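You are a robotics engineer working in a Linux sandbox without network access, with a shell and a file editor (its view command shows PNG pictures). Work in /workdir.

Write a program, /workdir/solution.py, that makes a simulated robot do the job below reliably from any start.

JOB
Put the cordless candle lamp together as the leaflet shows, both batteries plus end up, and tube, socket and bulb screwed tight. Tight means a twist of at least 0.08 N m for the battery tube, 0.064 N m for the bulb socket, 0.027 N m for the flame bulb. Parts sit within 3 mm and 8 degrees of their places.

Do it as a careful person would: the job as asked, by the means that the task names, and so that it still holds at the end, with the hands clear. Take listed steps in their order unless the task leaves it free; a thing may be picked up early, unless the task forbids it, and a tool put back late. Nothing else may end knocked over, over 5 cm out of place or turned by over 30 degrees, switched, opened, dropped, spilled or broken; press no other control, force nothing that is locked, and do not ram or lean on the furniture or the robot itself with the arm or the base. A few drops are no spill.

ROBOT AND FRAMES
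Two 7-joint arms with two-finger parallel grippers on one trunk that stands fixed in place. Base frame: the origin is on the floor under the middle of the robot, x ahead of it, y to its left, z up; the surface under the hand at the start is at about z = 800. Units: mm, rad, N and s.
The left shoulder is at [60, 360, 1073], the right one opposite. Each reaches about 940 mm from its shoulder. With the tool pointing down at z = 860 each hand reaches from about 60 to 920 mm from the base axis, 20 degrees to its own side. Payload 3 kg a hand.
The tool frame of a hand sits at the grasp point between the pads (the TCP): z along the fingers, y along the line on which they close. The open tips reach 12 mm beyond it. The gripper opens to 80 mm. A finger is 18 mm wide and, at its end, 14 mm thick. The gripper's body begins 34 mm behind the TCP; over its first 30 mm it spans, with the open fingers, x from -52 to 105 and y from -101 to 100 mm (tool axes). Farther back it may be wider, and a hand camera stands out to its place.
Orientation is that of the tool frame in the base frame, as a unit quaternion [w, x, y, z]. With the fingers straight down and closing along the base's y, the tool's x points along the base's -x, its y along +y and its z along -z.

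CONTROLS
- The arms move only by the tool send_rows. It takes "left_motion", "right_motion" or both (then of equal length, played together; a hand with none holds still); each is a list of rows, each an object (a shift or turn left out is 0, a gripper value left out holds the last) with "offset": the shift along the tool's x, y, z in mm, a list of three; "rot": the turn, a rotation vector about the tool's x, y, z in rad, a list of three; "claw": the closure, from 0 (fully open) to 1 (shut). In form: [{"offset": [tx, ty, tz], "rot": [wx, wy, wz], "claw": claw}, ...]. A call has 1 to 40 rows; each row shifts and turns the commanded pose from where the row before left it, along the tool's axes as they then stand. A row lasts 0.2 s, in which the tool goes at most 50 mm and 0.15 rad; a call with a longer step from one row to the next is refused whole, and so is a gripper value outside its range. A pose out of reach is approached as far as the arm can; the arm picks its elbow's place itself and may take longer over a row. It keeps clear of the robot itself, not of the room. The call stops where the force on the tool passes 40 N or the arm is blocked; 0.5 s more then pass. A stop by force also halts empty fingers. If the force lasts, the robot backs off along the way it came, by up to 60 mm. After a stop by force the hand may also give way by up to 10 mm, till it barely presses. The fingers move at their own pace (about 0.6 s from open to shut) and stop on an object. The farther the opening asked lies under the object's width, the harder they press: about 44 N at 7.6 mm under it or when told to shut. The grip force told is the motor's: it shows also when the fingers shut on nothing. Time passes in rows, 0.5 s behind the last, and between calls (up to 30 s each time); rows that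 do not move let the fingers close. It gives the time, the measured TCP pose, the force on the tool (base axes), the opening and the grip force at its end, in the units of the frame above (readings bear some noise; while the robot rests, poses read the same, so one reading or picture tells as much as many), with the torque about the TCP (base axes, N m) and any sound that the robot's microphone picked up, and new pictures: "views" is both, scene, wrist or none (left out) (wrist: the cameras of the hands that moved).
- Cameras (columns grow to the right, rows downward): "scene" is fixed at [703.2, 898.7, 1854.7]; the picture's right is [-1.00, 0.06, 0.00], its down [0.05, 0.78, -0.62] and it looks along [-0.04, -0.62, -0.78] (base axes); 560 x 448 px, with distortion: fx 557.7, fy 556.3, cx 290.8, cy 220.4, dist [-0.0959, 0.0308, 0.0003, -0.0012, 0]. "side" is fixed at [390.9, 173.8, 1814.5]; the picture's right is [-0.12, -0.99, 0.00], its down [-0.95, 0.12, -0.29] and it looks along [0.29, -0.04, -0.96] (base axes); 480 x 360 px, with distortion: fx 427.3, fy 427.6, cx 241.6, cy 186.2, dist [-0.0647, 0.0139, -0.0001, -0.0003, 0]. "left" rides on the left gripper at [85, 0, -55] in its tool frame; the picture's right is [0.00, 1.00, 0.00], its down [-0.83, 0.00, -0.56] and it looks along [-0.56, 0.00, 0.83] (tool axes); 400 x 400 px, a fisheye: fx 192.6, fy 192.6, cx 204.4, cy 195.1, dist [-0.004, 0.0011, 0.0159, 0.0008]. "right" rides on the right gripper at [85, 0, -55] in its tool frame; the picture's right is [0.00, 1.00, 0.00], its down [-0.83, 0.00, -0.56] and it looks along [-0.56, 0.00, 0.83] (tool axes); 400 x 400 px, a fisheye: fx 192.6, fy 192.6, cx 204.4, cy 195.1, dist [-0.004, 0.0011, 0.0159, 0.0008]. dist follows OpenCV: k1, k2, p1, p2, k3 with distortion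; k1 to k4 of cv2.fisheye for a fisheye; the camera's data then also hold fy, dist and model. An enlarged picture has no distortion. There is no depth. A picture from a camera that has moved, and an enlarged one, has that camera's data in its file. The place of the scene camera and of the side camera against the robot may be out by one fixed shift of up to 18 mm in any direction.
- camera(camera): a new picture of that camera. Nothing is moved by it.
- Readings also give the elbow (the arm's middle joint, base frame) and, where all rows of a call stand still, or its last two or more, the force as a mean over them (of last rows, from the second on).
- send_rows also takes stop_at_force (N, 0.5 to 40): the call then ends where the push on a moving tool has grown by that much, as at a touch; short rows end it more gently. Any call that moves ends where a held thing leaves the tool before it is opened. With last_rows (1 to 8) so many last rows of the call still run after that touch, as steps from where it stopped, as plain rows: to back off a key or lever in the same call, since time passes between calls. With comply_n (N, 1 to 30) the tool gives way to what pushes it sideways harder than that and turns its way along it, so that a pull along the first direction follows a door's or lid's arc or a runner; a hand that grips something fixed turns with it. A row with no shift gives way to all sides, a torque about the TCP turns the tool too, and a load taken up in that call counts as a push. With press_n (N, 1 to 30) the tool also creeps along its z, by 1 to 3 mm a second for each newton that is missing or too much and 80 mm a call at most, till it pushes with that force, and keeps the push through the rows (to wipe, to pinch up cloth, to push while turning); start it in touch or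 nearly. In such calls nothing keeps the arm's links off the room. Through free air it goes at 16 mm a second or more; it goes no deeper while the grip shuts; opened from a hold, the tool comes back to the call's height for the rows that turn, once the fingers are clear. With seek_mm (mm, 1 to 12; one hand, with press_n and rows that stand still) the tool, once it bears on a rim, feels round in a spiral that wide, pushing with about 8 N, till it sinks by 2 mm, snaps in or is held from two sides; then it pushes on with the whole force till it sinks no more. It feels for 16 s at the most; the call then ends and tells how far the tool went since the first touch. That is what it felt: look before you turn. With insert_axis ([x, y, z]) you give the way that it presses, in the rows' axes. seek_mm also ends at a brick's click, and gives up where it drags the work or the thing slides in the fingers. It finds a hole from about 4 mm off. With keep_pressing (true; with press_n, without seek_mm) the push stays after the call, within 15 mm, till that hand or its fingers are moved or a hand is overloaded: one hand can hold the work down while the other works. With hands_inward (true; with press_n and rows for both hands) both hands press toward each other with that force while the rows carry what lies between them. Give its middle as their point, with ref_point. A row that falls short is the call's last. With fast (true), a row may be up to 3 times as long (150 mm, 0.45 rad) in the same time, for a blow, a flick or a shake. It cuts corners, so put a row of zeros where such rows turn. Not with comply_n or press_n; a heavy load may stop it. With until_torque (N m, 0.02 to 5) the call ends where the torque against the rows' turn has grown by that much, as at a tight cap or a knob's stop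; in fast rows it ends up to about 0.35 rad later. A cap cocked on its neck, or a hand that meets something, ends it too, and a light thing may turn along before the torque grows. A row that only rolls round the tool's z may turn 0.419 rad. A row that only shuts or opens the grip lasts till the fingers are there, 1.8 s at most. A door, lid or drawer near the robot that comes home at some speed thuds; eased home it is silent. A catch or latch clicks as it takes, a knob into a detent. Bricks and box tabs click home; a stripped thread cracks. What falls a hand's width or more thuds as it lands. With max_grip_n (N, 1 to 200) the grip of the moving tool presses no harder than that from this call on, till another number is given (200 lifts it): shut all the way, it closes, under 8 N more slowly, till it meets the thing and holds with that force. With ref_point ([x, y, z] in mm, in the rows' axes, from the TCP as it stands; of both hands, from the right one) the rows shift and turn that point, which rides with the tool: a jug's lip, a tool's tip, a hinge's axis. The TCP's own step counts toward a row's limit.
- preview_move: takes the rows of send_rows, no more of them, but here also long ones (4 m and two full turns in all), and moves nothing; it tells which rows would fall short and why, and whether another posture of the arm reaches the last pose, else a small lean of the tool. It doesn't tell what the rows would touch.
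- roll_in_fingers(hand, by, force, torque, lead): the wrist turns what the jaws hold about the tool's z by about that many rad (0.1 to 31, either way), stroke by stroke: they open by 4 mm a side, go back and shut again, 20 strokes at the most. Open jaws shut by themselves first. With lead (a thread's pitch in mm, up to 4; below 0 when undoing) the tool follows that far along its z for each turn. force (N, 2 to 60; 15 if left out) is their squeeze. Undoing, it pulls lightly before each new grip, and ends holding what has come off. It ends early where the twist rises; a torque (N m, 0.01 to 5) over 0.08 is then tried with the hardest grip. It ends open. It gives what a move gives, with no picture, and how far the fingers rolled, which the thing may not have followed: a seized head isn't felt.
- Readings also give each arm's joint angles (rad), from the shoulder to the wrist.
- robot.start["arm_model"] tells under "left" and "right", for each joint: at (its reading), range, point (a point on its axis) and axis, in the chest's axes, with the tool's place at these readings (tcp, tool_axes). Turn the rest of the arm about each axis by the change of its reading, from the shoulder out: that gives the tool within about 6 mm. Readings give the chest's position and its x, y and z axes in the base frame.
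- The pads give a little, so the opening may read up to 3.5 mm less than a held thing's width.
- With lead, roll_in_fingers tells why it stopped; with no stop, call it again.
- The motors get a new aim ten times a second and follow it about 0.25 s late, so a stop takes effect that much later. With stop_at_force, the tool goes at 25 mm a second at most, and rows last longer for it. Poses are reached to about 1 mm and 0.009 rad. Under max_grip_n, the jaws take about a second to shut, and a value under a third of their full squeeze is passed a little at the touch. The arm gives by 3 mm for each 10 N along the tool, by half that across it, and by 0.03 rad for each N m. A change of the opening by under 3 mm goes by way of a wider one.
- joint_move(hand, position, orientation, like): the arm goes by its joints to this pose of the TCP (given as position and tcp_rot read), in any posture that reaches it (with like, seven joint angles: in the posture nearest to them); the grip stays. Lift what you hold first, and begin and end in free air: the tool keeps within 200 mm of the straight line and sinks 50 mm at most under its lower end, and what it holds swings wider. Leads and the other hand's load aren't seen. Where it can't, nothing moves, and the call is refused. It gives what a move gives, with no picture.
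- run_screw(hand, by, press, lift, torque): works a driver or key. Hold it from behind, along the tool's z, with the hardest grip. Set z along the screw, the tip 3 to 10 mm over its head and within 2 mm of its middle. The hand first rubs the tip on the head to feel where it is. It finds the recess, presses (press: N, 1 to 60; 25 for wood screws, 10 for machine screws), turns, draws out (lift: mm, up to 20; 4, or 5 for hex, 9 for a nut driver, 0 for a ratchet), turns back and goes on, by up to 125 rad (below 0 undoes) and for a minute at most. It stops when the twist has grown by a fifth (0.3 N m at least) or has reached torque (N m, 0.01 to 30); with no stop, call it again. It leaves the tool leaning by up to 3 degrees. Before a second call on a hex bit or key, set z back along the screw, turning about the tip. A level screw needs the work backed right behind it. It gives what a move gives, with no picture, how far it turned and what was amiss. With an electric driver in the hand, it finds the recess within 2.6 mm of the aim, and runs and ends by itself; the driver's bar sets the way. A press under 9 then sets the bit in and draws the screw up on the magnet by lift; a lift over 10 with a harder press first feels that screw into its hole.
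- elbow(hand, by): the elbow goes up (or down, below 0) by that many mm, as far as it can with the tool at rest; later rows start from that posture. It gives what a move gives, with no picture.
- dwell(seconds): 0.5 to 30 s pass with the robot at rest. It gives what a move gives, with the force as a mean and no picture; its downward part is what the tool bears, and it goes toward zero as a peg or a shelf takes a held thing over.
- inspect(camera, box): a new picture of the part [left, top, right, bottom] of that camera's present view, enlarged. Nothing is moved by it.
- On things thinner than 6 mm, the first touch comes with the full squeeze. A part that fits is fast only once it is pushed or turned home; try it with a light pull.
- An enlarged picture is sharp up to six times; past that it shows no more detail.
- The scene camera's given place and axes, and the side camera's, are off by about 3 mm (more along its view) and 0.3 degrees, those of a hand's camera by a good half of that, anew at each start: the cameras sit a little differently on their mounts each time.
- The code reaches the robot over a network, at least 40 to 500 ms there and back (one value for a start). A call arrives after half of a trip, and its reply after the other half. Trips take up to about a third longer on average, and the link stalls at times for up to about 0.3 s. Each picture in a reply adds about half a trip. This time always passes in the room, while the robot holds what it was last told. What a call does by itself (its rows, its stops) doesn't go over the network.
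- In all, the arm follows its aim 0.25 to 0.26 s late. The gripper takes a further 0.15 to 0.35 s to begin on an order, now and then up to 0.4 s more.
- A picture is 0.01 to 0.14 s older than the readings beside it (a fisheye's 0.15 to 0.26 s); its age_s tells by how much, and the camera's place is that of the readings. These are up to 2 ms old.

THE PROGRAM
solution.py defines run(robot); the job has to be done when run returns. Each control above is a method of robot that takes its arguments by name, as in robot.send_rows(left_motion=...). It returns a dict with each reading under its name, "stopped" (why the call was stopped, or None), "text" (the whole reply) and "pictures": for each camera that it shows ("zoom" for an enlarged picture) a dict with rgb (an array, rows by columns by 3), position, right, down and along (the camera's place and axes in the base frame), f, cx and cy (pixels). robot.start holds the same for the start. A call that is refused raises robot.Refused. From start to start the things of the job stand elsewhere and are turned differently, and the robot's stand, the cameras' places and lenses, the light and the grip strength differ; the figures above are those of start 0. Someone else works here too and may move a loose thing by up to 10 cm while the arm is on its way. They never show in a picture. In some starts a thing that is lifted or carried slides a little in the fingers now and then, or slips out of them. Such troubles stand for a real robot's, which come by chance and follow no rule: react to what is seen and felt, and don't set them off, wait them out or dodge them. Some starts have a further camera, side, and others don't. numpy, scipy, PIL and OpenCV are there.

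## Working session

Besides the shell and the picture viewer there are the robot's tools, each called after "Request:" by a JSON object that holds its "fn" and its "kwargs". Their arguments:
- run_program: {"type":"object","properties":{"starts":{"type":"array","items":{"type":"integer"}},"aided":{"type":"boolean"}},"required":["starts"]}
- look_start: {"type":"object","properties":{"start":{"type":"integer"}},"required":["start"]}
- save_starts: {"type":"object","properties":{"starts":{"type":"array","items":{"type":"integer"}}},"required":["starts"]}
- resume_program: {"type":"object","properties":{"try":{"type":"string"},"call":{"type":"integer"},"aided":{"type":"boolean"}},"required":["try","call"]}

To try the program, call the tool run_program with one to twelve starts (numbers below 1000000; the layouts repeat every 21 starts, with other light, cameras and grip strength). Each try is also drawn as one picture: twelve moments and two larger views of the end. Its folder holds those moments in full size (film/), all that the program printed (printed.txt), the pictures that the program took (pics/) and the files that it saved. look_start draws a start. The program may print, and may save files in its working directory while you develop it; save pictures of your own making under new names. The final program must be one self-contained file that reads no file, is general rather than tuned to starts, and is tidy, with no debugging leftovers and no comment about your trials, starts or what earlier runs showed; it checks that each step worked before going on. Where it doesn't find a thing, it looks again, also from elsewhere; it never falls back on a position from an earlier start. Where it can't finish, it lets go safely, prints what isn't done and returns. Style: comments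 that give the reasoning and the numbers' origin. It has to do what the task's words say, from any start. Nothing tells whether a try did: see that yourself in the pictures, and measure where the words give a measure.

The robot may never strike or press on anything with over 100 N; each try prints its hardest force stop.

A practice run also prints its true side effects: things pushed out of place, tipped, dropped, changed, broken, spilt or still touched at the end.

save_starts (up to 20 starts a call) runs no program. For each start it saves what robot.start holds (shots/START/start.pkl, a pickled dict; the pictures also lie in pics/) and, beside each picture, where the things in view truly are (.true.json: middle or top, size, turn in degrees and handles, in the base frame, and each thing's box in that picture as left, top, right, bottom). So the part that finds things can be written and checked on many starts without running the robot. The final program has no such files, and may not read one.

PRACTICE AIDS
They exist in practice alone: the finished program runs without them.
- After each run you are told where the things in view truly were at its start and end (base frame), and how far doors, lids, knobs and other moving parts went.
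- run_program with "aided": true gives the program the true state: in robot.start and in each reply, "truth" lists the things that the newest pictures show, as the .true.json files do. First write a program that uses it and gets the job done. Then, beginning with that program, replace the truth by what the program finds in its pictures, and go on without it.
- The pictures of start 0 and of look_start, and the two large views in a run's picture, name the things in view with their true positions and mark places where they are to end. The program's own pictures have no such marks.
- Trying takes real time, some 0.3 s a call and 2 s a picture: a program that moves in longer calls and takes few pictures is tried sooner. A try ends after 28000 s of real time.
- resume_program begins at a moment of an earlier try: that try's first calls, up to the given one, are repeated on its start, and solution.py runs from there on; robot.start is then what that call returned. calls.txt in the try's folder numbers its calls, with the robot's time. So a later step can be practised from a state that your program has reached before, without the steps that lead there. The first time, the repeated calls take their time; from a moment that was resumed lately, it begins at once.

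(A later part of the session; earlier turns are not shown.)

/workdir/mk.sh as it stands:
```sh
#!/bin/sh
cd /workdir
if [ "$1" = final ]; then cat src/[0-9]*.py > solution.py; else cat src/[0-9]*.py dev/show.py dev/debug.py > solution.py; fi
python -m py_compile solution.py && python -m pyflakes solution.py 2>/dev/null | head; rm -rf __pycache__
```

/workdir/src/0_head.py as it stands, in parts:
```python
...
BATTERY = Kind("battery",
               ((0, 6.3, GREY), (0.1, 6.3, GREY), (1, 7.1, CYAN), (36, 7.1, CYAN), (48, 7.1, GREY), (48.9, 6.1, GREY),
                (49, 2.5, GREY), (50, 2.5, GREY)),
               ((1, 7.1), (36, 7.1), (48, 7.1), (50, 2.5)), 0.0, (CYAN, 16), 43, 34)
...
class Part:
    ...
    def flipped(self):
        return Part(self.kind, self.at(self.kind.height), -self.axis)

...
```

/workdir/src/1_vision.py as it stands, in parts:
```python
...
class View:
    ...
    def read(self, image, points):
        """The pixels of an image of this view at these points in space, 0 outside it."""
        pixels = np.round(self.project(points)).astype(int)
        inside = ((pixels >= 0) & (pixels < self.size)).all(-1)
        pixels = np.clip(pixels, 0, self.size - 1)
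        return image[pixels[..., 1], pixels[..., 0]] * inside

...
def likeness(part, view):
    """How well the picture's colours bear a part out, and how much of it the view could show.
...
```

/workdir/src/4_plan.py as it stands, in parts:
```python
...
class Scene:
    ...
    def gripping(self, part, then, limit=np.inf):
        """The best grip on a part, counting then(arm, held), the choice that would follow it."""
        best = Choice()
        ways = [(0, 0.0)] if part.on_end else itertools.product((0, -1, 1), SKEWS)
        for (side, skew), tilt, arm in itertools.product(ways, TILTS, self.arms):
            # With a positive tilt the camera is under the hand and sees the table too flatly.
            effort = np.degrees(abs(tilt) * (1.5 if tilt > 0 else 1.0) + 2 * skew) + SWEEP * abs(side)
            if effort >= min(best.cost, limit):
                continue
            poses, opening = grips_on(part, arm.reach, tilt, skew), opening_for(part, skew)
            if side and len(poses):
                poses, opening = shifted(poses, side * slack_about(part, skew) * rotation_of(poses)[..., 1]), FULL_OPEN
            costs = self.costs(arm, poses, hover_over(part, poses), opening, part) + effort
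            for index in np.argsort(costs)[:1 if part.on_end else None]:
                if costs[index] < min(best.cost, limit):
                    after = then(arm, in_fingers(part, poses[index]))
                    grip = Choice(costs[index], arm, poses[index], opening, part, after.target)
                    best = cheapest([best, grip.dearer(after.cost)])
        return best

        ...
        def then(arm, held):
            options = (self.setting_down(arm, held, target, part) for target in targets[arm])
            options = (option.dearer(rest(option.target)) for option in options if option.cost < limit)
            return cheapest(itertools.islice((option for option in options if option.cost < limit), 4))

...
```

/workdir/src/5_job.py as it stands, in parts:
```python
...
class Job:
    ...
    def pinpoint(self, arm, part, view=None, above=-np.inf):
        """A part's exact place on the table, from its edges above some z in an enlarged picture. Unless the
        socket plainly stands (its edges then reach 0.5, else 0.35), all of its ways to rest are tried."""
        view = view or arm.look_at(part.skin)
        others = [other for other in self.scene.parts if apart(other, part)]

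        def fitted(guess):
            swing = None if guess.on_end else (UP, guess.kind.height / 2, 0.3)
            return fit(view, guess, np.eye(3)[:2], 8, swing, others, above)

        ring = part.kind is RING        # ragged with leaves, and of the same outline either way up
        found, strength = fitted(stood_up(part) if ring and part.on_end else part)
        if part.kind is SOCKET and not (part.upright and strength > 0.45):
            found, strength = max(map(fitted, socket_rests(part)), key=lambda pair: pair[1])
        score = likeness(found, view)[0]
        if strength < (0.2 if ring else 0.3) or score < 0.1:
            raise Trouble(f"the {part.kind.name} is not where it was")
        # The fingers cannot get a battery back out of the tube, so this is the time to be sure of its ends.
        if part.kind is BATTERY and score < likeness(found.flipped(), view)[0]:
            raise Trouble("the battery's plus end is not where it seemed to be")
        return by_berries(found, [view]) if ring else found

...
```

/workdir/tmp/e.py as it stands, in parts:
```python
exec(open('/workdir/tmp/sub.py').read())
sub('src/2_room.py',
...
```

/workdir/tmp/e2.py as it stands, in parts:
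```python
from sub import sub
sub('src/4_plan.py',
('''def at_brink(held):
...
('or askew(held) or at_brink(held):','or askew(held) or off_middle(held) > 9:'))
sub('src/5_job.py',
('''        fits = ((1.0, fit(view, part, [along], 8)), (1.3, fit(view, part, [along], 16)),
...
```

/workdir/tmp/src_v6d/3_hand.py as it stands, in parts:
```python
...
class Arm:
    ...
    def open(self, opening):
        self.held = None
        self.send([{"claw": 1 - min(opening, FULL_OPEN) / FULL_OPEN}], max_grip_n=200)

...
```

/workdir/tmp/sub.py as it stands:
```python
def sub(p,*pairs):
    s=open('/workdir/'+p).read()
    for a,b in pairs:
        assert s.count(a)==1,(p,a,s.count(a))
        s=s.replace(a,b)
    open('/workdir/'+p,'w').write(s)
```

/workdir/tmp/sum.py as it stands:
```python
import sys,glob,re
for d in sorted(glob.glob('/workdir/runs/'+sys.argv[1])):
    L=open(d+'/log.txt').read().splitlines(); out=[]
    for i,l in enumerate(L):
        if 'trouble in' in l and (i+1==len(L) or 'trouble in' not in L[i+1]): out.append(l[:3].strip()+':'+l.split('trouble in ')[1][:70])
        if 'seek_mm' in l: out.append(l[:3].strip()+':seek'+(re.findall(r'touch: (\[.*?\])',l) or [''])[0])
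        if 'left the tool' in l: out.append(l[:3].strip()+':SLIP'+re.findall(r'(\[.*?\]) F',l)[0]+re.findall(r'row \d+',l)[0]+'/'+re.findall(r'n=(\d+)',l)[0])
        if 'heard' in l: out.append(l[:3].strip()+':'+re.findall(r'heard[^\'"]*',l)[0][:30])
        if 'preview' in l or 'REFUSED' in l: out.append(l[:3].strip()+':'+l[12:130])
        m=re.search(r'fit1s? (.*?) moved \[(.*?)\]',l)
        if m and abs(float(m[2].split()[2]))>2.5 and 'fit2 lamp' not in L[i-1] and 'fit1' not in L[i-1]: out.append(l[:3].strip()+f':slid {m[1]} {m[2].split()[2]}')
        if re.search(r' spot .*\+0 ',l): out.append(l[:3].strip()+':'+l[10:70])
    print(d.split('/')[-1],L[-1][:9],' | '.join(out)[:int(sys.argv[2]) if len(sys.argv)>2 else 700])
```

View /workdir/tmp/a.png

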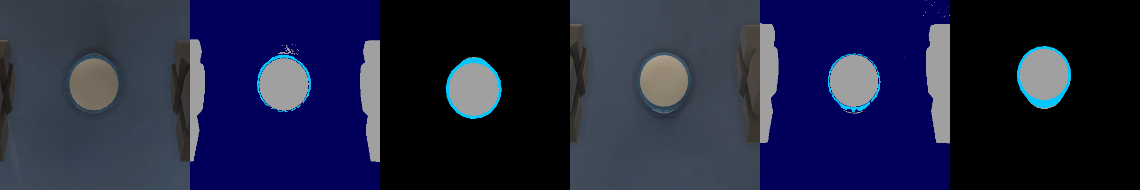

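```bash
cd /workdir && python3 - <<'E'
exec(open('/workdir/tmp/sub.py').read())
sub('src/5_job.py',
('''        # The fingers cannot get a battery back out of the tube, so this is the time to be sure of its ends.
        if part.kind is BATTERY and score < likeness(found.flipped(), view)[0]:
''','''        # The fingers cannot get a battery back out of the tube, so this is the time to be sure of its ends.
        # Seen end on, both are grey discs, and the wrong way round still has a likeness of 0.6.
        if part.kind is BATTERY and likeness(found.flipped(), view)[0] > max(score, 0.7):
'''))
E
grep -v '^ *[0-9]* *[0-9]*   \. ' runs/055_start172/log.txt | grep -v 'spot \(candle\|flame\|holly\|bulb\)\|0.00$\|> add\|> fetch\|trouble in \(add\|fetch\)\|fit1s\|> survey' | awk '$1>=200 && $1<=250' | cut -c1-175; python3 tmp/sum.py '055_start172'
```

```text
201   388 #17 v51 fit1 battery moved [ 0.  -0.  -7.4] s=0.26 like=0.56/0.89 err [0.2 0.2 5.1] tilt 0/1 local [-0. -0. 54.] -0.0
201   388 #18 v51 fit1 battery moved [  0.  -0. -12.] s=0.42 like=0.82/0.93 err [0.2 0.2 0.4] tilt 0/1 local [-0.  -0.  58.6] -0.0
201   388 #20 v51 fit2s battery moved [ -0.1  -1.  -11.5] s=0.43 like=0.82/0.93 err [ 0.1 -0.6  1. ] tilt 1/1 local [ 1.   0.  58.1] 0.5
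201   388 #21 v51 fit2 lamp moved [ 0.3 -1.   0. ] s=0.49 like=0.86/0.76 err [0.4 0.2 0. ] tilt 0/0 local [ 18.8  -0.5 211.1] -0.1
202   390 ! trouble in insert the battery left the fingers
222   414 spot lamp in v52+7 0.78 [607.3  -7.8 800. ] [0.0, 0.0, 1.0] err [0.3 0.2 0. ] tilt 0/0
222   414 spot lamp in v52+7 0.78 [607.3  -7.8 800. ] [0.0, 0.0, 1.0] err [0.3 0.2 0. ] tilt 0/0
222   414 spot battery in v52+7 0.02 [711.3   4.6 800. ] [0.0, 0.0, 1.0] err [104.3  12.6 -48. ] tilt 0/0
222   414 spot battery in v52+7 0.82 [ 808.9 -304.   807.1] [-0.29, 0.96, 0.0] err [-1.3 -0.   0.1] tilt 90/90
222   414 spot battery in v52+7 0.02 [711.3   4.6 800. ] [0.0, 0.0, 1.0] err [104.3  12.6 -48. ] tilt 0/0
222   414 spot battery in v52+7 0.06 [719.9 -10.1 816.5] [0.08, 0.98, -0.2] err [114.8  22.3 -61.5] tilt 101/0
222   414 > take_on_lamp battery 
228   429 #22 v60 fit2 lamp moved [-0.2 -0.6  0. ] s=0.62 like=0.83/1.00 err [ 0.1 -0.4  0. ] tilt 0/0 local [ -0.5  -0.4 176.7] -0.0
228   429 #23 v60 fit1 battery moved [0. 0. 0.] s=0.00 like=0.11/1.00 err [ 0.1 -0.4  6. ] tilt 0/0 local [ -0.4  -0.2 122.7] -0.0
228   429 ! trouble in take_on_lamp the battery is not to be seen on the lamp
246   451 spot lamp in v61+7 0.73 [607.4  -7.1 800. ] [0.0, 0.0, 1.0] err [0.4 0.9 0. ] tilt 0/0
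246   451 spot lamp in v61+7 0.73 [607.4  -7.1 800. ] [0.0, 0.0, 1.0] err [0.4 0.9 0. ] tilt 0/0
246   451 spot battery in v61+7 0.02 [709.3   0.3 800. ] [0.0, 0.0, 1.0] err [102.3   8.3 -48. ] tilt 0/0
246   451 spot battery in v61+7 0.81 [ 807.7 -304.3  807.1] [-0.27, 0.96, 0.0] err [-2.  -0.2  0.1] tilt 90/90
246   451 spot battery in v61+7 0.02 [709.3   0.3 800. ] [0.0, 0.0, 1.0] err [102.3   8.3 -48. ] tilt 0/0
246   451 spot battery in v61+7 0.05 [709.2  -4.  816.5] [0.36, 0.91, -0.2] err [111.3  26.7 -61.5] tilt 101/0
246   451 > confirm battery 
055_start172 434   794 31:SLIP[ 851.9 -251.1 1064.5]row 7/31 | 31:add the battery tube left the fingers | 104:heard: thud | 105:add the battery left the fingers | 151:SLIP[ 807.6 -293.1  987.5]row 10/38 | 151:heard: thud | 151:add the battery left the fingers | 201:slid battery -7.4 | 202:SLIP[ 606.6   -8.7 1016.3]row 5/5 | 202:add the battery left the fingers | 228:add the battery is not to be seen on the lamp | 261:heard: thud | 262:add the battery left the fingers | 292:SLIP[ 799.6 -277.   988.3]row 9/39 | 292:heard: thud | 292:add the battery left the fingers | 338:SLIP[ 791.3 -145.   993.5]row 12/30 | 338:heard: thud | 338:add the battery left the fingers | 374:seek[-0.7, -1.3, 0.0] | 390:heard: thud | 391:ad
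```

```bash
cd /workdir && python3 - <<'E'
exec(open('/workdir/tmp/sub.py').read())
sub('src/4_plan.py',
('''        """The best grip on a part, counting then(arm, held), the choice that would follow it."""
''','''        """The best grip on a part, counting then(arm, held), the choice that would follow it. Where room
        or reach is short, the hand may also come down to one side of a lying part."""
'''))
E
./mk.sh final && cp solution.py tmp/final_v7.py && cp -r src tmp/src_v7 && diff tmp/final_v6.py solution.py | grep '^>' ; awk 'length>120' solution.py
```

```text
>     leeway: float = 0.0     # they can take it this much lower when it is not upright
>     slope: float = 0.0      # of its axis when it lies on its side, from the outline
>                ((0, 6.3, GREY), (0.1, 6.3, GREY), (1, 7.1, CYAN), (36, 7.1, CYAN), (48, 7.1, GREY), (48.9, 6.1, GREY),
>                 (49, 2.5, GREY), (50, 2.5, GREY)),
>     def flipped(self):
>         return Part(self.kind, self.at(self.kind.height), -self.axis)
> 
>     return ring if vote >= 0 else ring.flipped()
>     fallen = [toppled(), toppled(level=BLOCK_HEIGHT), [standing(kind, 0, 0, BLOCK_HEIGHT)]]
>     if kind is BATTERY:     # it can come to stand on its plus end too
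>         fallen.append([standing(kind, 0, 0).flipped()])
>     for enough, ways in ((0.65, [[standing(kind, 0, 0)]]), (SPOTTED, fallen),
> SWEEP = 200.0               # cost of having one finger sweep a lying part over to the other
> def slack_about(part, skew):
>     """How far the wide open hand can stand to one side of a lying part, with a finger 4 mm from it."""
>     return (FULL_OPEN - (opening_for(part, skew) - PLAY if skew < SKEWS[-1] else part.kind.height)) / 2 - 4
> 
> 
>     kind = part.kind
>         return grip_poses(part, reach.yaws(part.base), tilt, kind.grip if part.upright else kind.grip - kind.leeway)
>     yaws = reach.yaws_along(part, skew)
>         """The best grip on a part, counting then(arm, held), the choice that would follow it. Where room
>         or reach is short, the hand may also come down to one side of a lying part."""
>         ways = [(0, 0.0)] if part.on_end else itertools.product((0, -1, 1), SKEWS)
>         for (side, skew), tilt, arm in itertools.product(ways, TILTS, self.arms):
>             effort = np.degrees(abs(tilt) * (1.5 if tilt > 0 else 1.0) + 2 * skew) + SWEEP * abs(side)
>             if side and len(poses):
>                 poses, opening = shifted(poses, side * slack_about(part, skew) * rotation_of(poses)[..., 1]), FULL_OPEN
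>         score = likeness(found, view)[0]
>         if strength < (0.2 if ring else 0.3) or score < 0.1:
>         # The fingers cannot get a battery back out of the tube, so this is the time to be sure of its ends.
>         # Seen end on, both are grey discs, and the wrong way round still has a likeness of 0.6.
>         if part.kind is BATTERY and likeness(found.flipped(), view)[0] > max(score, 0.7):
>             raise Trouble("the battery's plus end is not where it seemed to be")
```

Request:
{"fn": "run_program", "kwargs": {"starts": [400,401,402,403,404,405,406,407,408,409,410]}}

```text
start 400: the program ran to its end; ended at 549 s after 255 calls; force stops 0; side effects: none; picture: runs/058_start400/film.png
truly, at the start (base frame, mm): weighted lamp foot middle [852.0, -233.0, 820.0], turned -132.0 degrees; battery middle [687.0, 151.0, 825.0], turned 176.0 degrees; battery middle [735.0, -37.0, 825.0], turned -37.0 degrees; candle sleeve middle [911.0, -36.0, 848.0], turned -117.0 degrees; holly ring middle [662.0, 295.0, 808.0], turned -124.0 degrees; battery tube middle [820.0, -112.0, 860.0], turned 96.0 degrees; bulb socket middle [656.0, 21.0, 811.0], turned -112.0 degrees; flame bulb middle [774.0, -20.0, 829.0], turned -28.0 degrees; drilled parts block middle [680.0, -250.0, 810.0], turned -90.0 degrees; leaflet middle [839.0, 270.0, 933.0], turned -90.0 degrees
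truly, at the end (base frame, mm): weighted lamp foot middle [607.0, 196.0, 820.0], turned -47.0 degrees; battery middle [607.0, 196.0, 923.0], turned 78.0 degrees; battery middle [607.0, 196.0, 873.0], turned 37.0 degrees; candle sleeve middle [607.0, 195.0, 892.0], turned -47.0 degrees; holly ring middle [607.0, 195.0, 852.0], turned 144.0 degrees; battery tube middle [607.0, 196.0, 890.0], turned 63.0 degrees; bulb socket middle [607.0, 196.0, 954.0], turned -161.0 degrees; flame bulb middle [607.0, 196.0, 984.0], turned 34.0 degrees
truly, parts that move: top wrapping sideboard drawer slides from 0 (shut) to 308 (open) mm: 0 at the start, 0 to 0 on the way, 0 at the end; middle wrapping sideboard drawer slides from 0 (shut) to 308 (open) mm: 0 at the start, 0 to 0 on the way, 0 at the end; right wrapping sideboard door turns from 0 (shut) to 108 (open) degrees: 0 at the start, 0 to 0 on the way, 0 at the end
The lamp is together.

start 401: the program ran to its end; ended at 462 s after 224 calls; force stops 0; side effects: none; picture: runs/058_start401/film.png
truly, at the start (base frame, mm): weighted lamp foot middle [726.0, 51.0, 820.0], turned -175.0 degrees; battery middle [662.0, -234.0, 825.0], turned -30.0 degrees; battery middle [820.0, -226.0, 825.0], turned -5.0 degrees; candle sleeve middle [767.0, -52.0, 848.0], turned -21.0 degrees; holly ring middle [723.0, 359.0, 808.0], turned 109.0 degrees; battery tube middle [636.0, 74.0, 860.0], turned -145.0 degrees; bulb socket middle [647.0, 176.0, 811.0], turned 56.0 degrees; flame bulb middle [684.0, -64.0, 829.0], turned 52.0 degrees; drilled parts block middle [730.0, -200.0, 810.0], turned -90.0 degrees; leaflet middle [889.0, 320.0, 933.0], turned -90.0 degrees
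truly, at the end (base frame, mm): weighted lamp foot middle [729.0, 51.0, 820.0], turned -178.0 degrees; battery middle [729.0, 51.0, 923.0], turned 97.0 degrees; battery middle [729.0, 52.0, 873.0], turned 86.0 degrees; candle sleeve middle [728.0, 52.0, 892.0], turned 92.0 degrees; holly ring middle [729.0, 53.0, 852.0], turned 70.0 degrees; battery tube middle [729.0, 51.0, 890.0], turned -148.0 degrees; bulb socket middle [729.0, 51.0, 954.0], turned 45.0 degrees; flame bulb middle [729.0, 51.0, 984.0], turned 50.0 degrees
truly, parts that move: top wrapping sideboard drawer slides from 0 (shut) to 308 (open) mm: 0 at the start, 0 to 0 on the way, 0 at the end; right wrapping sideboard door turns from 0 (shut) to 108 (open) degrees: 0 at the start, 0 to 0 on the way, 0 at the end; middle wrapping sideboard drawer slides from 0 (shut) to 308 (open) mm: 0 at the start, 0 to 0 on the way, 0 at the end
The lamp is together.

start 402: the program ran to its end; ended at 559 s after 259 calls; force stops 0; side effects: none; picture: runs/058_start402/film.png
truly, at the start (base frame, mm): weighted lamp foot middle [860.0, -318.0, 820.0], turned 85.0 degrees; battery middle [956.0, -198.0, 825.0], turned 152.0 degrees; battery middle [655.0, 25.0, 825.0], turned 101.0 degrees; candle sleeve middle [765.0, -112.0, 848.0], turned -88.0 degrees; holly ring middle [668.0, -128.0, 808.0], turned 73.0 degrees; battery tube middle [804.0, -187.0, 860.0], turned 105.0 degrees; bulb socket middle [657.0, 170.0, 811.0], turned -147.0 degrees; flame bulb middle [680.0, -35.0, 829.0], turned -93.0 degrees; leaflet middle [837.0, 186.0, 933.0], turned -83.0 degrees; drilled parts block middle [730.0, -300.0, 810.0], turned -90.0 degrees
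truly, at the end (base frame, mm): weighted lamp foot middle [689.0, 92.0, 820.0], turned 53.0 degrees; battery middle [689.0, 93.0, 923.0], turned 113.0 degrees; battery middle [689.0, 93.0, 873.0], turned 68.0 degrees; candle sleeve middle [689.0, 93.0, 892.0], turned -32.0 degrees; holly ring middle [689.0, 92.0, 852.0], turned 49.0 degrees; battery tube middle [689.0, 92.0, 890.0], turned 133.0 degrees; bulb socket middle [689.0, 92.0, 954.0], turned -43.0 degrees; flame bulb middle [689.0, 92.0, 984.0], turned -139.0 degrees
truly, parts that move: top wrapping sideboard drawer slides from 0 (shut) to 308 (open) mm: 0 at the start, 0 to 0 on the way, 0 at the end; right wrapping sideboard door turns from 0 (shut) to 108 (open) degrees: 0 at the start, 0 to 0 on the way, 0 at the end; middle wrapping sideboard drawer slides from 0 (shut) to 308 (open) mm: 0 at the start, 0 to 0 on the way, 0 at the end
The lamp is together.

start 403: the program ran to its end; ended at 502 s after 234 calls; force stops 0; side effects: none; picture: runs/058_start403/film.png
truly, at the start (base frame, mm): weighted lamp foot middle [607.0, -9.0, 820.0], turned 171.0 degrees; battery middle [693.0, -164.0, 825.0], turned -8.0 degrees; battery middle [568.0, -209.0, 825.0], turned -63.0 degrees; candle sleeve middle [645.0, -126.0, 848.0], turned 120.0 degrees; holly ring middle [725.0, -43.0, 808.0], turned -116.0 degrees; battery tube middle [851.0, -251.0, 860.0], turned 152.0 degrees; bulb socket middle [644.0, 299.0, 811.0], turned -10.0 degrees; flame bulb middle [838.0, -164.0, 829.0], turned -108.0 degrees; drilled parts block middle [680.0, -300.0, 810.0], turned -90.0 degrees; leaflet middle [811.0, 246.0, 933.0], turned -90.0 degrees
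truly, at the end (base frame, mm): weighted lamp foot middle [610.0, -10.0, 820.0], turned 165.0 degrees; battery middle [610.0, -10.0, 923.0], turned 55.0 degrees; battery middle [609.0, -10.0, 873.0], turned -60.0 degrees; candle sleeve middle [610.0, -10.0, 892.0], turned 120.0 degrees; holly ring middle [610.0, -11.0, 852.0], turned -127.0 degrees; battery tube middle [610.0, -10.0, 890.0], turned -160.0 degrees; bulb socket middle [610.0, -10.0, 954.0], turned -78.0 degrees; flame bulb middle [610.0, -10.0, 984.0], turned -48.0 degrees; drilled parts block middle [680.0, -300.0, 810.0], turned -90.0 degrees; tissue box middle [729.0, 601.0, 836.0], turned -72.0 degrees
truly, parts that move: top wrapping sideboard drawer slides from 0 (shut) to 308 (open) mm: 0 at the start, 0 to 0 on the way, 0 at the end; right wrapping sideboard door turns from 0 (shut) to 108 (open) degrees: 0 at the start, 0 to 0 on the way, 0 at the end; middle wrapping sideboard drawer slides from 0 (shut) to 308 (open) mm: 0 at the start, 0 to 0 on the way, 0 at the end
The lamp is together.

start 404: the program ran to its end; ended at 469 s after 225 calls; force stops 0; side effects: none; picture: runs/058_start404/film.png
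truly, at the start (base frame, mm): weighted lamp foot middle [694.0, -80.0, 820.0], turned 140.0 degrees; battery middle [606.0, -380.0, 825.0], turned 35.0 degrees; battery middle [757.0, -235.0, 825.0], turned 28.0 degrees; candle sleeve middle [598.0, -8.0, 848.0], turned -86.0 degrees; holly ring middle [582.0, -133.0, 808.0], turned -93.0 degrees; battery tube middle [578.0, 98.0, 860.0], turned -167.0 degrees; bulb socket middle [641.0, 187.0, 811.0], turned 104.0 degrees; flame bulb middle [596.0, -207.0, 829.0], turned 53.0 degrees; leaflet middle [787.0, 229.0, 933.0], turned -88.0 degrees; drilled parts block middle [680.0, -300.0, 810.0], turned -90.0 degrees
truly, at the end (base frame, mm): weighted lamp foot middle [697.0, -76.0, 820.0], turned 132.0 degrees; battery middle [697.0, -76.0, 873.0], turned 50.0 degrees; battery middle [697.0, -76.0, 923.0], turned 66.0 degrees; candle sleeve middle [697.0, -77.0, 892.0], turned -104.0 degrees; holly ring middle [696.0, -76.0, 852.0], turned -94.0 degrees; battery tube middle [697.0, -76.0, 890.0], turned 168.0 degrees; bulb socket middle [697.0, -76.0, 954.0], turned -6.0 degrees; flame bulb middle [697.0, -76.0, 984.0], turned 86.0 degrees; drilled parts block middle [680.0, -300.0, 810.0], turned -90.0 degrees; tissue box middle [729.0, 601.0, 836.0], turned -72.0 degrees
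truly, parts that move: top wrapping sideboard drawer slides from 0 (shut) to 308 (open) mm: 0 at the start, 0 to 0 on the way, 0 at the end; right wrapping sideboard door turns from 0 (shut) to 108 (open) degrees: 0 at the start, 0 to 0 on the way, 0 at the end; middle wrapping sideboard drawer slides from 0 (shut) to 308 (open) mm: 0 at the start, 0 to 0 on the way, 0 at the end
The lamp is together.

start 405: the program ran to its end; ended at 458 s after 240 calls; force stops 0; side effects: none; picture: runs/058_start405/film.png
truly, at the start (base frame, mm): weighted lamp foot middle [735.0, -35.0, 820.0], turned -103.0 degrees; battery middle [704.0, -122.0, 825.0], turned 40.0 degrees; battery middle [589.0, -131.0, 825.0], turned 53.0 degrees; candle sleeve middle [898.0, -271.0, 848.0], turned 92.0 degrees; holly ring middle [614.0, 38.0, 808.0], turned -36.0 degrees; battery tube middle [772.0, -159.0, 860.0], turned 86.0 degrees; bulb socket middle [598.0, 272.0, 811.0], turned 169.0 degrees; flame bulb middle [619.0, -319.0, 829.0], turned 161.0 degrees; leaflet middle [823.0, 269.0, 933.0], turned -93.0 degrees; drilled parts block middle [680.0, -250.0, 810.0], turned -90.0 degrees
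truly, at the end (base frame, mm): weighted lamp foot middle [685.0, -33.0, 820.0], turned -138.0 degrees; battery middle [685.0, -33.0, 923.0], turned 25.0 degrees; battery middle [685.0, -33.0, 873.0], turned 37.0 degrees; candle sleeve middle [684.0, -34.0, 892.0], turned 124.0 degrees; holly ring middle [684.0, -34.0, 852.0], turned -59.0 degrees; battery tube middle [685.0, -33.0, 890.0], turned 71.0 degrees; bulb socket middle [685.0, -33.0, 954.0], turned 135.0 degrees; flame bulb middle [685.0, -33.0, 984.0], turned -142.0 degrees; tissue box middle [729.0, 651.0, 836.0], turned -72.0 degrees
truly, parts that move: top wrapping sideboard drawer slides from 0 (shut) to 308 (open) mm: 0 at the start, 0 to 0 on the way, 0 at the end; right wrapping sideboard door turns from 0 (shut) to 108 (open) degrees: 0 at the start, 0 to 0 on the way, 0 at the end; middle wrapping sideboard drawer slides from 0 (shut) to 308 (open) mm: 0 at the start, 0 to 0 on the way, 0 at the end
The lamp is together.

start 406: the program ran to its end; ended at 626 s after 304 calls; force stops 0; side effects: none; picture: runs/058_start406/film.png
truly, at the start (base frame, mm): weighted lamp foot middle [810.0, -84.0, 820.0], turned 115.0 degrees; battery middle [709.0, -246.0, 825.0], turned -114.0 degrees; battery middle [667.0, -31.0, 825.0], turned -77.0 degrees; candle sleeve middle [907.0, -116.0, 848.0], turned 17.0 degrees; holly ring middle [707.0, 43.0, 808.0], turned 12.0 degrees; battery tube middle [869.0, -213.0, 860.0], turned -43.0 degrees; bulb socket middle [755.0, 113.0, 811.0], turned 96.0 degrees; flame bulb middle [680.0, -285.0, 829.0], turned -154.0 degrees; drilled parts block middle [780.0, -300.0, 810.0], turned -90.0 degrees; leaflet middle [920.0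, 234.0, 933.0], turned -90.0 degrees
truly, at the end (base frame, mm): weighted lamp foot middle [768.0, -117.0, 820.0], turned 166.0 degrees; battery middle [768.0, -117.0, 923.0], turned -84.0 degrees; battery middle [769.0, -117.0, 873.0], turned -91.0 degrees; candle sleeve middle [768.0, -117.0, 892.0], turned -65.0 degrees; holly ring middle [769.0, -116.0, 852.0], turned -14.0 degrees; battery tube middle [768.0, -117.0, 890.0], turned -148.0 degrees; bulb socket middle [768.0, -117.0, 954.0], turned 4.0 degrees; flame bulb middle [768.0, -117.0, 984.0], turned -147.0 degrees
truly, parts that move: top wrapping sideboard drawer slides from 0 (shut) to 308 (open) mm: 0 at the start, 0 to 0 on the way, 0 at the end; right wrapping sideboard door turns from 0 (shut) to 108 (open) degrees: 0 at the start, 0 to 0 on the way, 0 at the end; middle wrapping sideboard drawer slides from 0 (shut) to 308 (open) mm: 0 at the start, 0 to 0 on the way, 0 at the end
Step 2, attempt 1: the foot left the fingers.
Step 7, attempt 1: the bulb socket is not where it was.
The lamp is together.

start 407: the program ran to its end; ended at 516 s after 270 calls; force stops 0; side effects: none; picture: runs/058_start407/film.png
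truly, at the start (base frame, mm): weighted lamp foot middle [666.0, 190.0, 820.0], turned 109.0 degrees; battery middle [640.0, -273.0, 825.0], turned 1.0 degrees; battery middle [832.0, -403.0, 825.0], turned -54.0 degrees; candle sleeve middle [734.0, -130.0, 848.0], turned -22.0 degrees; holly ring middle [633.0, 2.0, 808.0], turned 136.0 degrees; battery tube middle [801.0, -154.0, 860.0], turned 170.0 degrees; bulb socket middle [731.0, -58.0, 811.0], turned 173.0 degrees; flame bulb middle [896.0, -165.0, 829.0], turned -177.0 degrees; drilled parts block middle [730.0, -350.0, 810.0], turned -90.0 degrees; leaflet middle [889.0, 170.0, 933.0], turned -90.0 degrees; top wrapping sideboard drawer middle [724.0, 200.0, 630.0], slid to 0.0 (shut 0.0, open 308.0)
truly, at the end (base frame, mm): weighted lamp foot middle [660.0, -88.0, 820.0], turned 99.0 degrees; battery middle [660.0, -88.0, 923.0], turned 8.0 degrees; battery middle [660.0, -88.0, 873.0], turned -41.0 degrees; candle sleeve middle [660.0, -87.0, 892.0], turned -49.0 degrees; holly ring middle [660.0, -88.0, 852.0], turned 128.0 degrees; battery tube middle [660.0, -88.0, 890.0], turned -175.0 degrees; bulb socket middle [660.0, -88.0, 954.0], turned 80.0 degrees; flame bulb middle [660.0, -88.0, 984.0], turned 175.0 degrees; drilled parts block middle [730.0, -350.0, 810.0], turned -90.0 degrees
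truly, parts that move: top wrapping sideboard drawer slides from 0 (shut) to 308 (open) mm: 0 at the start, 0 to 0 on the way, 0 at the end; middle wrapping sideboard drawer slides from 0 (shut) to 308 (open) mm: 0 at the start, 0 to 0 on the way, 0 at the end; right wrapping sideboard door turns from 0 (shut) to 108 (open) degrees: 0 at the start, 0 to 0 on the way, 0 at the end
Step 2, attempt 1: the foot is not where it was.
The lamp is together.

start 408: the program ran to its end; ended at 494 s after 237 calls; force stops 0; side effects: none; picture: runs/058_start408/film.png
truly, at the start (base frame, mm): weighted lamp foot middle [833.0, -352.0, 820.0], turned -174.0 degrees; battery middle [562.0, -230.0, 825.0], turned 27.0 degrees; battery middle [568.0, -157.0, 825.0], turned -176.0 degrees; candle sleeve middle [585.0, -352.0, 848.0], turned -76.0 degrees; holly ring middle [677.0, -27.0, 808.0], turned -70.0 degrees; battery tube middle [745.0, -129.0, 860.0], turned -25.0 degrees; bulb socket middle [575.0, 118.0, 811.0], turned 106.0 degrees; flame bulb middle [830.0, -233.0, 829.0], turned -112.0 degrees; leaflet middle [829.0, 170.0, 933.0], turned -91.0 degrees; drilled parts block middle [680.0, -350.0, 810.0], turned -90.0 degrees
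truly, at the end (base frame, mm): weighted lamp foot middle [790.0, -367.0, 820.0], turned -158.0 degrees; battery middle [790.0, -366.0, 923.0], turned -7.0 degrees; battery middle [790.0, -366.0, 873.0], turned 156.0 degrees; candle sleeve middle [789.0, -367.0, 892.0], turned -73.0 degrees; holly ring middle [790.0, -367.0, 852.0], turned -64.0 degrees; battery tube middle [790.0, -367.0, 890.0], turned -47.0 degrees; bulb socket middle [790.0, -367.0, 954.0], turned 56.0 degrees; flame bulb middle [790.0, -367.0, 984.0], turned -84.0 degrees; drilled parts block middle [680.0, -350.0, 810.0], turned -90.0 degrees; tissue box middle [729.0, 552.0, 836.0], turned -72.0 degrees
truly, parts that move: top wrapping sideboard drawer slides from 0 (shut) to 308 (open) mm: 0 at the start, 0 to 0 on the way, 0 at the end; right wrapping sideboard door turns from 0 (shut) to 108 (open) degrees: 0 at the start, 0 to 0 on the way, 0 at the end; middle wrapping sideboard drawer slides from 0 (shut) to 308 (open) mm: 0 at the start, 0 to 0 on the way, 0 at the end
The lamp is together.

start 409: the program ran to its end; ended at 427 s after 225 calls; force stops 0; side effects: none; picture: runs/058_start409/film.png
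truly, at the start (base frame, mm): weighted lamp foot middle [713.0, 31.0, 820.0], turned -15.0 degrees; battery middle [631.0, 101.0, 825.0], turned -78.0 degrees; battery middle [857.0, -289.0, 825.0], turned 78.0 degrees; candle sleeve middle [767.0, -93.0, 848.0], turned -59.0 degrees; holly ring middle [650.0, 294.0, 808.0], turned -20.0 degrees; battery tube middle [611.0, -65.0, 860.0], turned 76.0 degrees; bulb socket middle [601.0, 211.0, 811.0], turned 114.0 degrees; flame bulb middle [758.0, -199.0, 829.0], turned -30.0 degrees; drilled parts block middle [680.0, -200.0, 810.0], turned -90.0 degrees; leaflet middle [830.0, 329.0, 933.0], turned -92.0 degrees
truly, at the end (base frame, mm): weighted lamp foot middle [717.0, 28.0, 820.0], turned -32.0 degrees; battery middle [717.0, 27.0, 873.0], turned -106.0 degrees; battery middle [717.0, 28.0, 923.0], turned 147.0 degrees; candle sleeve middle [718.0, 27.0, 892.0], turned -25.0 degrees; holly ring middle [717.0, 28.0, 852.0], turned -64.0 degrees; battery tube middle [717.0, 28.0, 890.0], turned 71.0 degrees; bulb socket middle [717.0, 28.0, 954.0], turned 85.0 degrees; flame bulb middle [717.0, 28.0, 984.0], turned 50.0 degrees
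truly, parts that move: top wrapping sideboard drawer slides from 0 (shut) to 308 (open) mm: 0 at the start, 0 to 0 on the way, 0 at the end; middle wrapping sideboard drawer slides from 0 (shut) to 308 (open) mm: 0 at the start, 0 to 0 on the way, 0 at the end
The lamp is together.

start 410: the program ran to its end; ended at 423 s after 224 calls; force stops 0; side effects: none; picture: runs/058_start410/film.png
truly, at the start (base frame, mm): weighted lamp foot middle [696.0, -88.0, 820.0], turned -36.0 degrees; battery middle [824.0, -157.0, 825.0], turned 7.0 degrees; battery middle [583.0, -304.0, 825.0], turned 156.0 degrees; candle sleeve middle [775.0, -271.0, 848.0], turned -120.0 degrees; holly ring middle [599.0, 59.0, 808.0], turned -165.0 degrees; battery tube middle [867.0, -41.0, 860.0], turned 4.0 degrees; bulb socket middle [566.0, -17.0, 811.0], turned 25.0 degrees; flame bulb middle [583.0, -384.0, 829.0], turned -10.0 degrees; leaflet middle [833.0, 229.0, 933.0], turned -91.0 degrees; drilled parts block middle [680.0, -300.0, 810.0], turned -90.0 degrees
truly, at the end (base frame, mm): weighted lamp foot middle [700.0, -87.0, 820.0], turned -39.0 degrees; battery middle [700.0, -88.0, 923.0], turned 41.0 degrees; battery middle [700.0, -88.0, 873.0], turned 168.0 degrees; candle sleeve middle [700.0, -88.0, 892.0], turned -109.0 degrees; holly ring middle [699.0, -88.0, 852.0], turned 176.0 degrees; battery tube middle [700.0, -87.0, 890.0], turned 42.0 degrees; bulb socket middle [700.0, -87.0, 954.0], turned 9.0 degrees; flame bulb middle [700.0, -87.0, 984.0], turned 7.0 degrees; drilled parts block middle [680.0, -300.0, 810.0], turned -90.0 degrees; tissue box middle [729.0, 602.0, 836.0], turned -72.0 degrees
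truly, parts that move: top wrapping sideboard drawer slides from 0 (shut) to 308 (open) mm: 0 at the start, 0 to 0 on the way, 0 at the end; right wrapping sideboard door turns from 0 (shut) to 108 (open) degrees: 0 at the start, 0 to 0 on the way, 0 at the end
The lamp is together.
```

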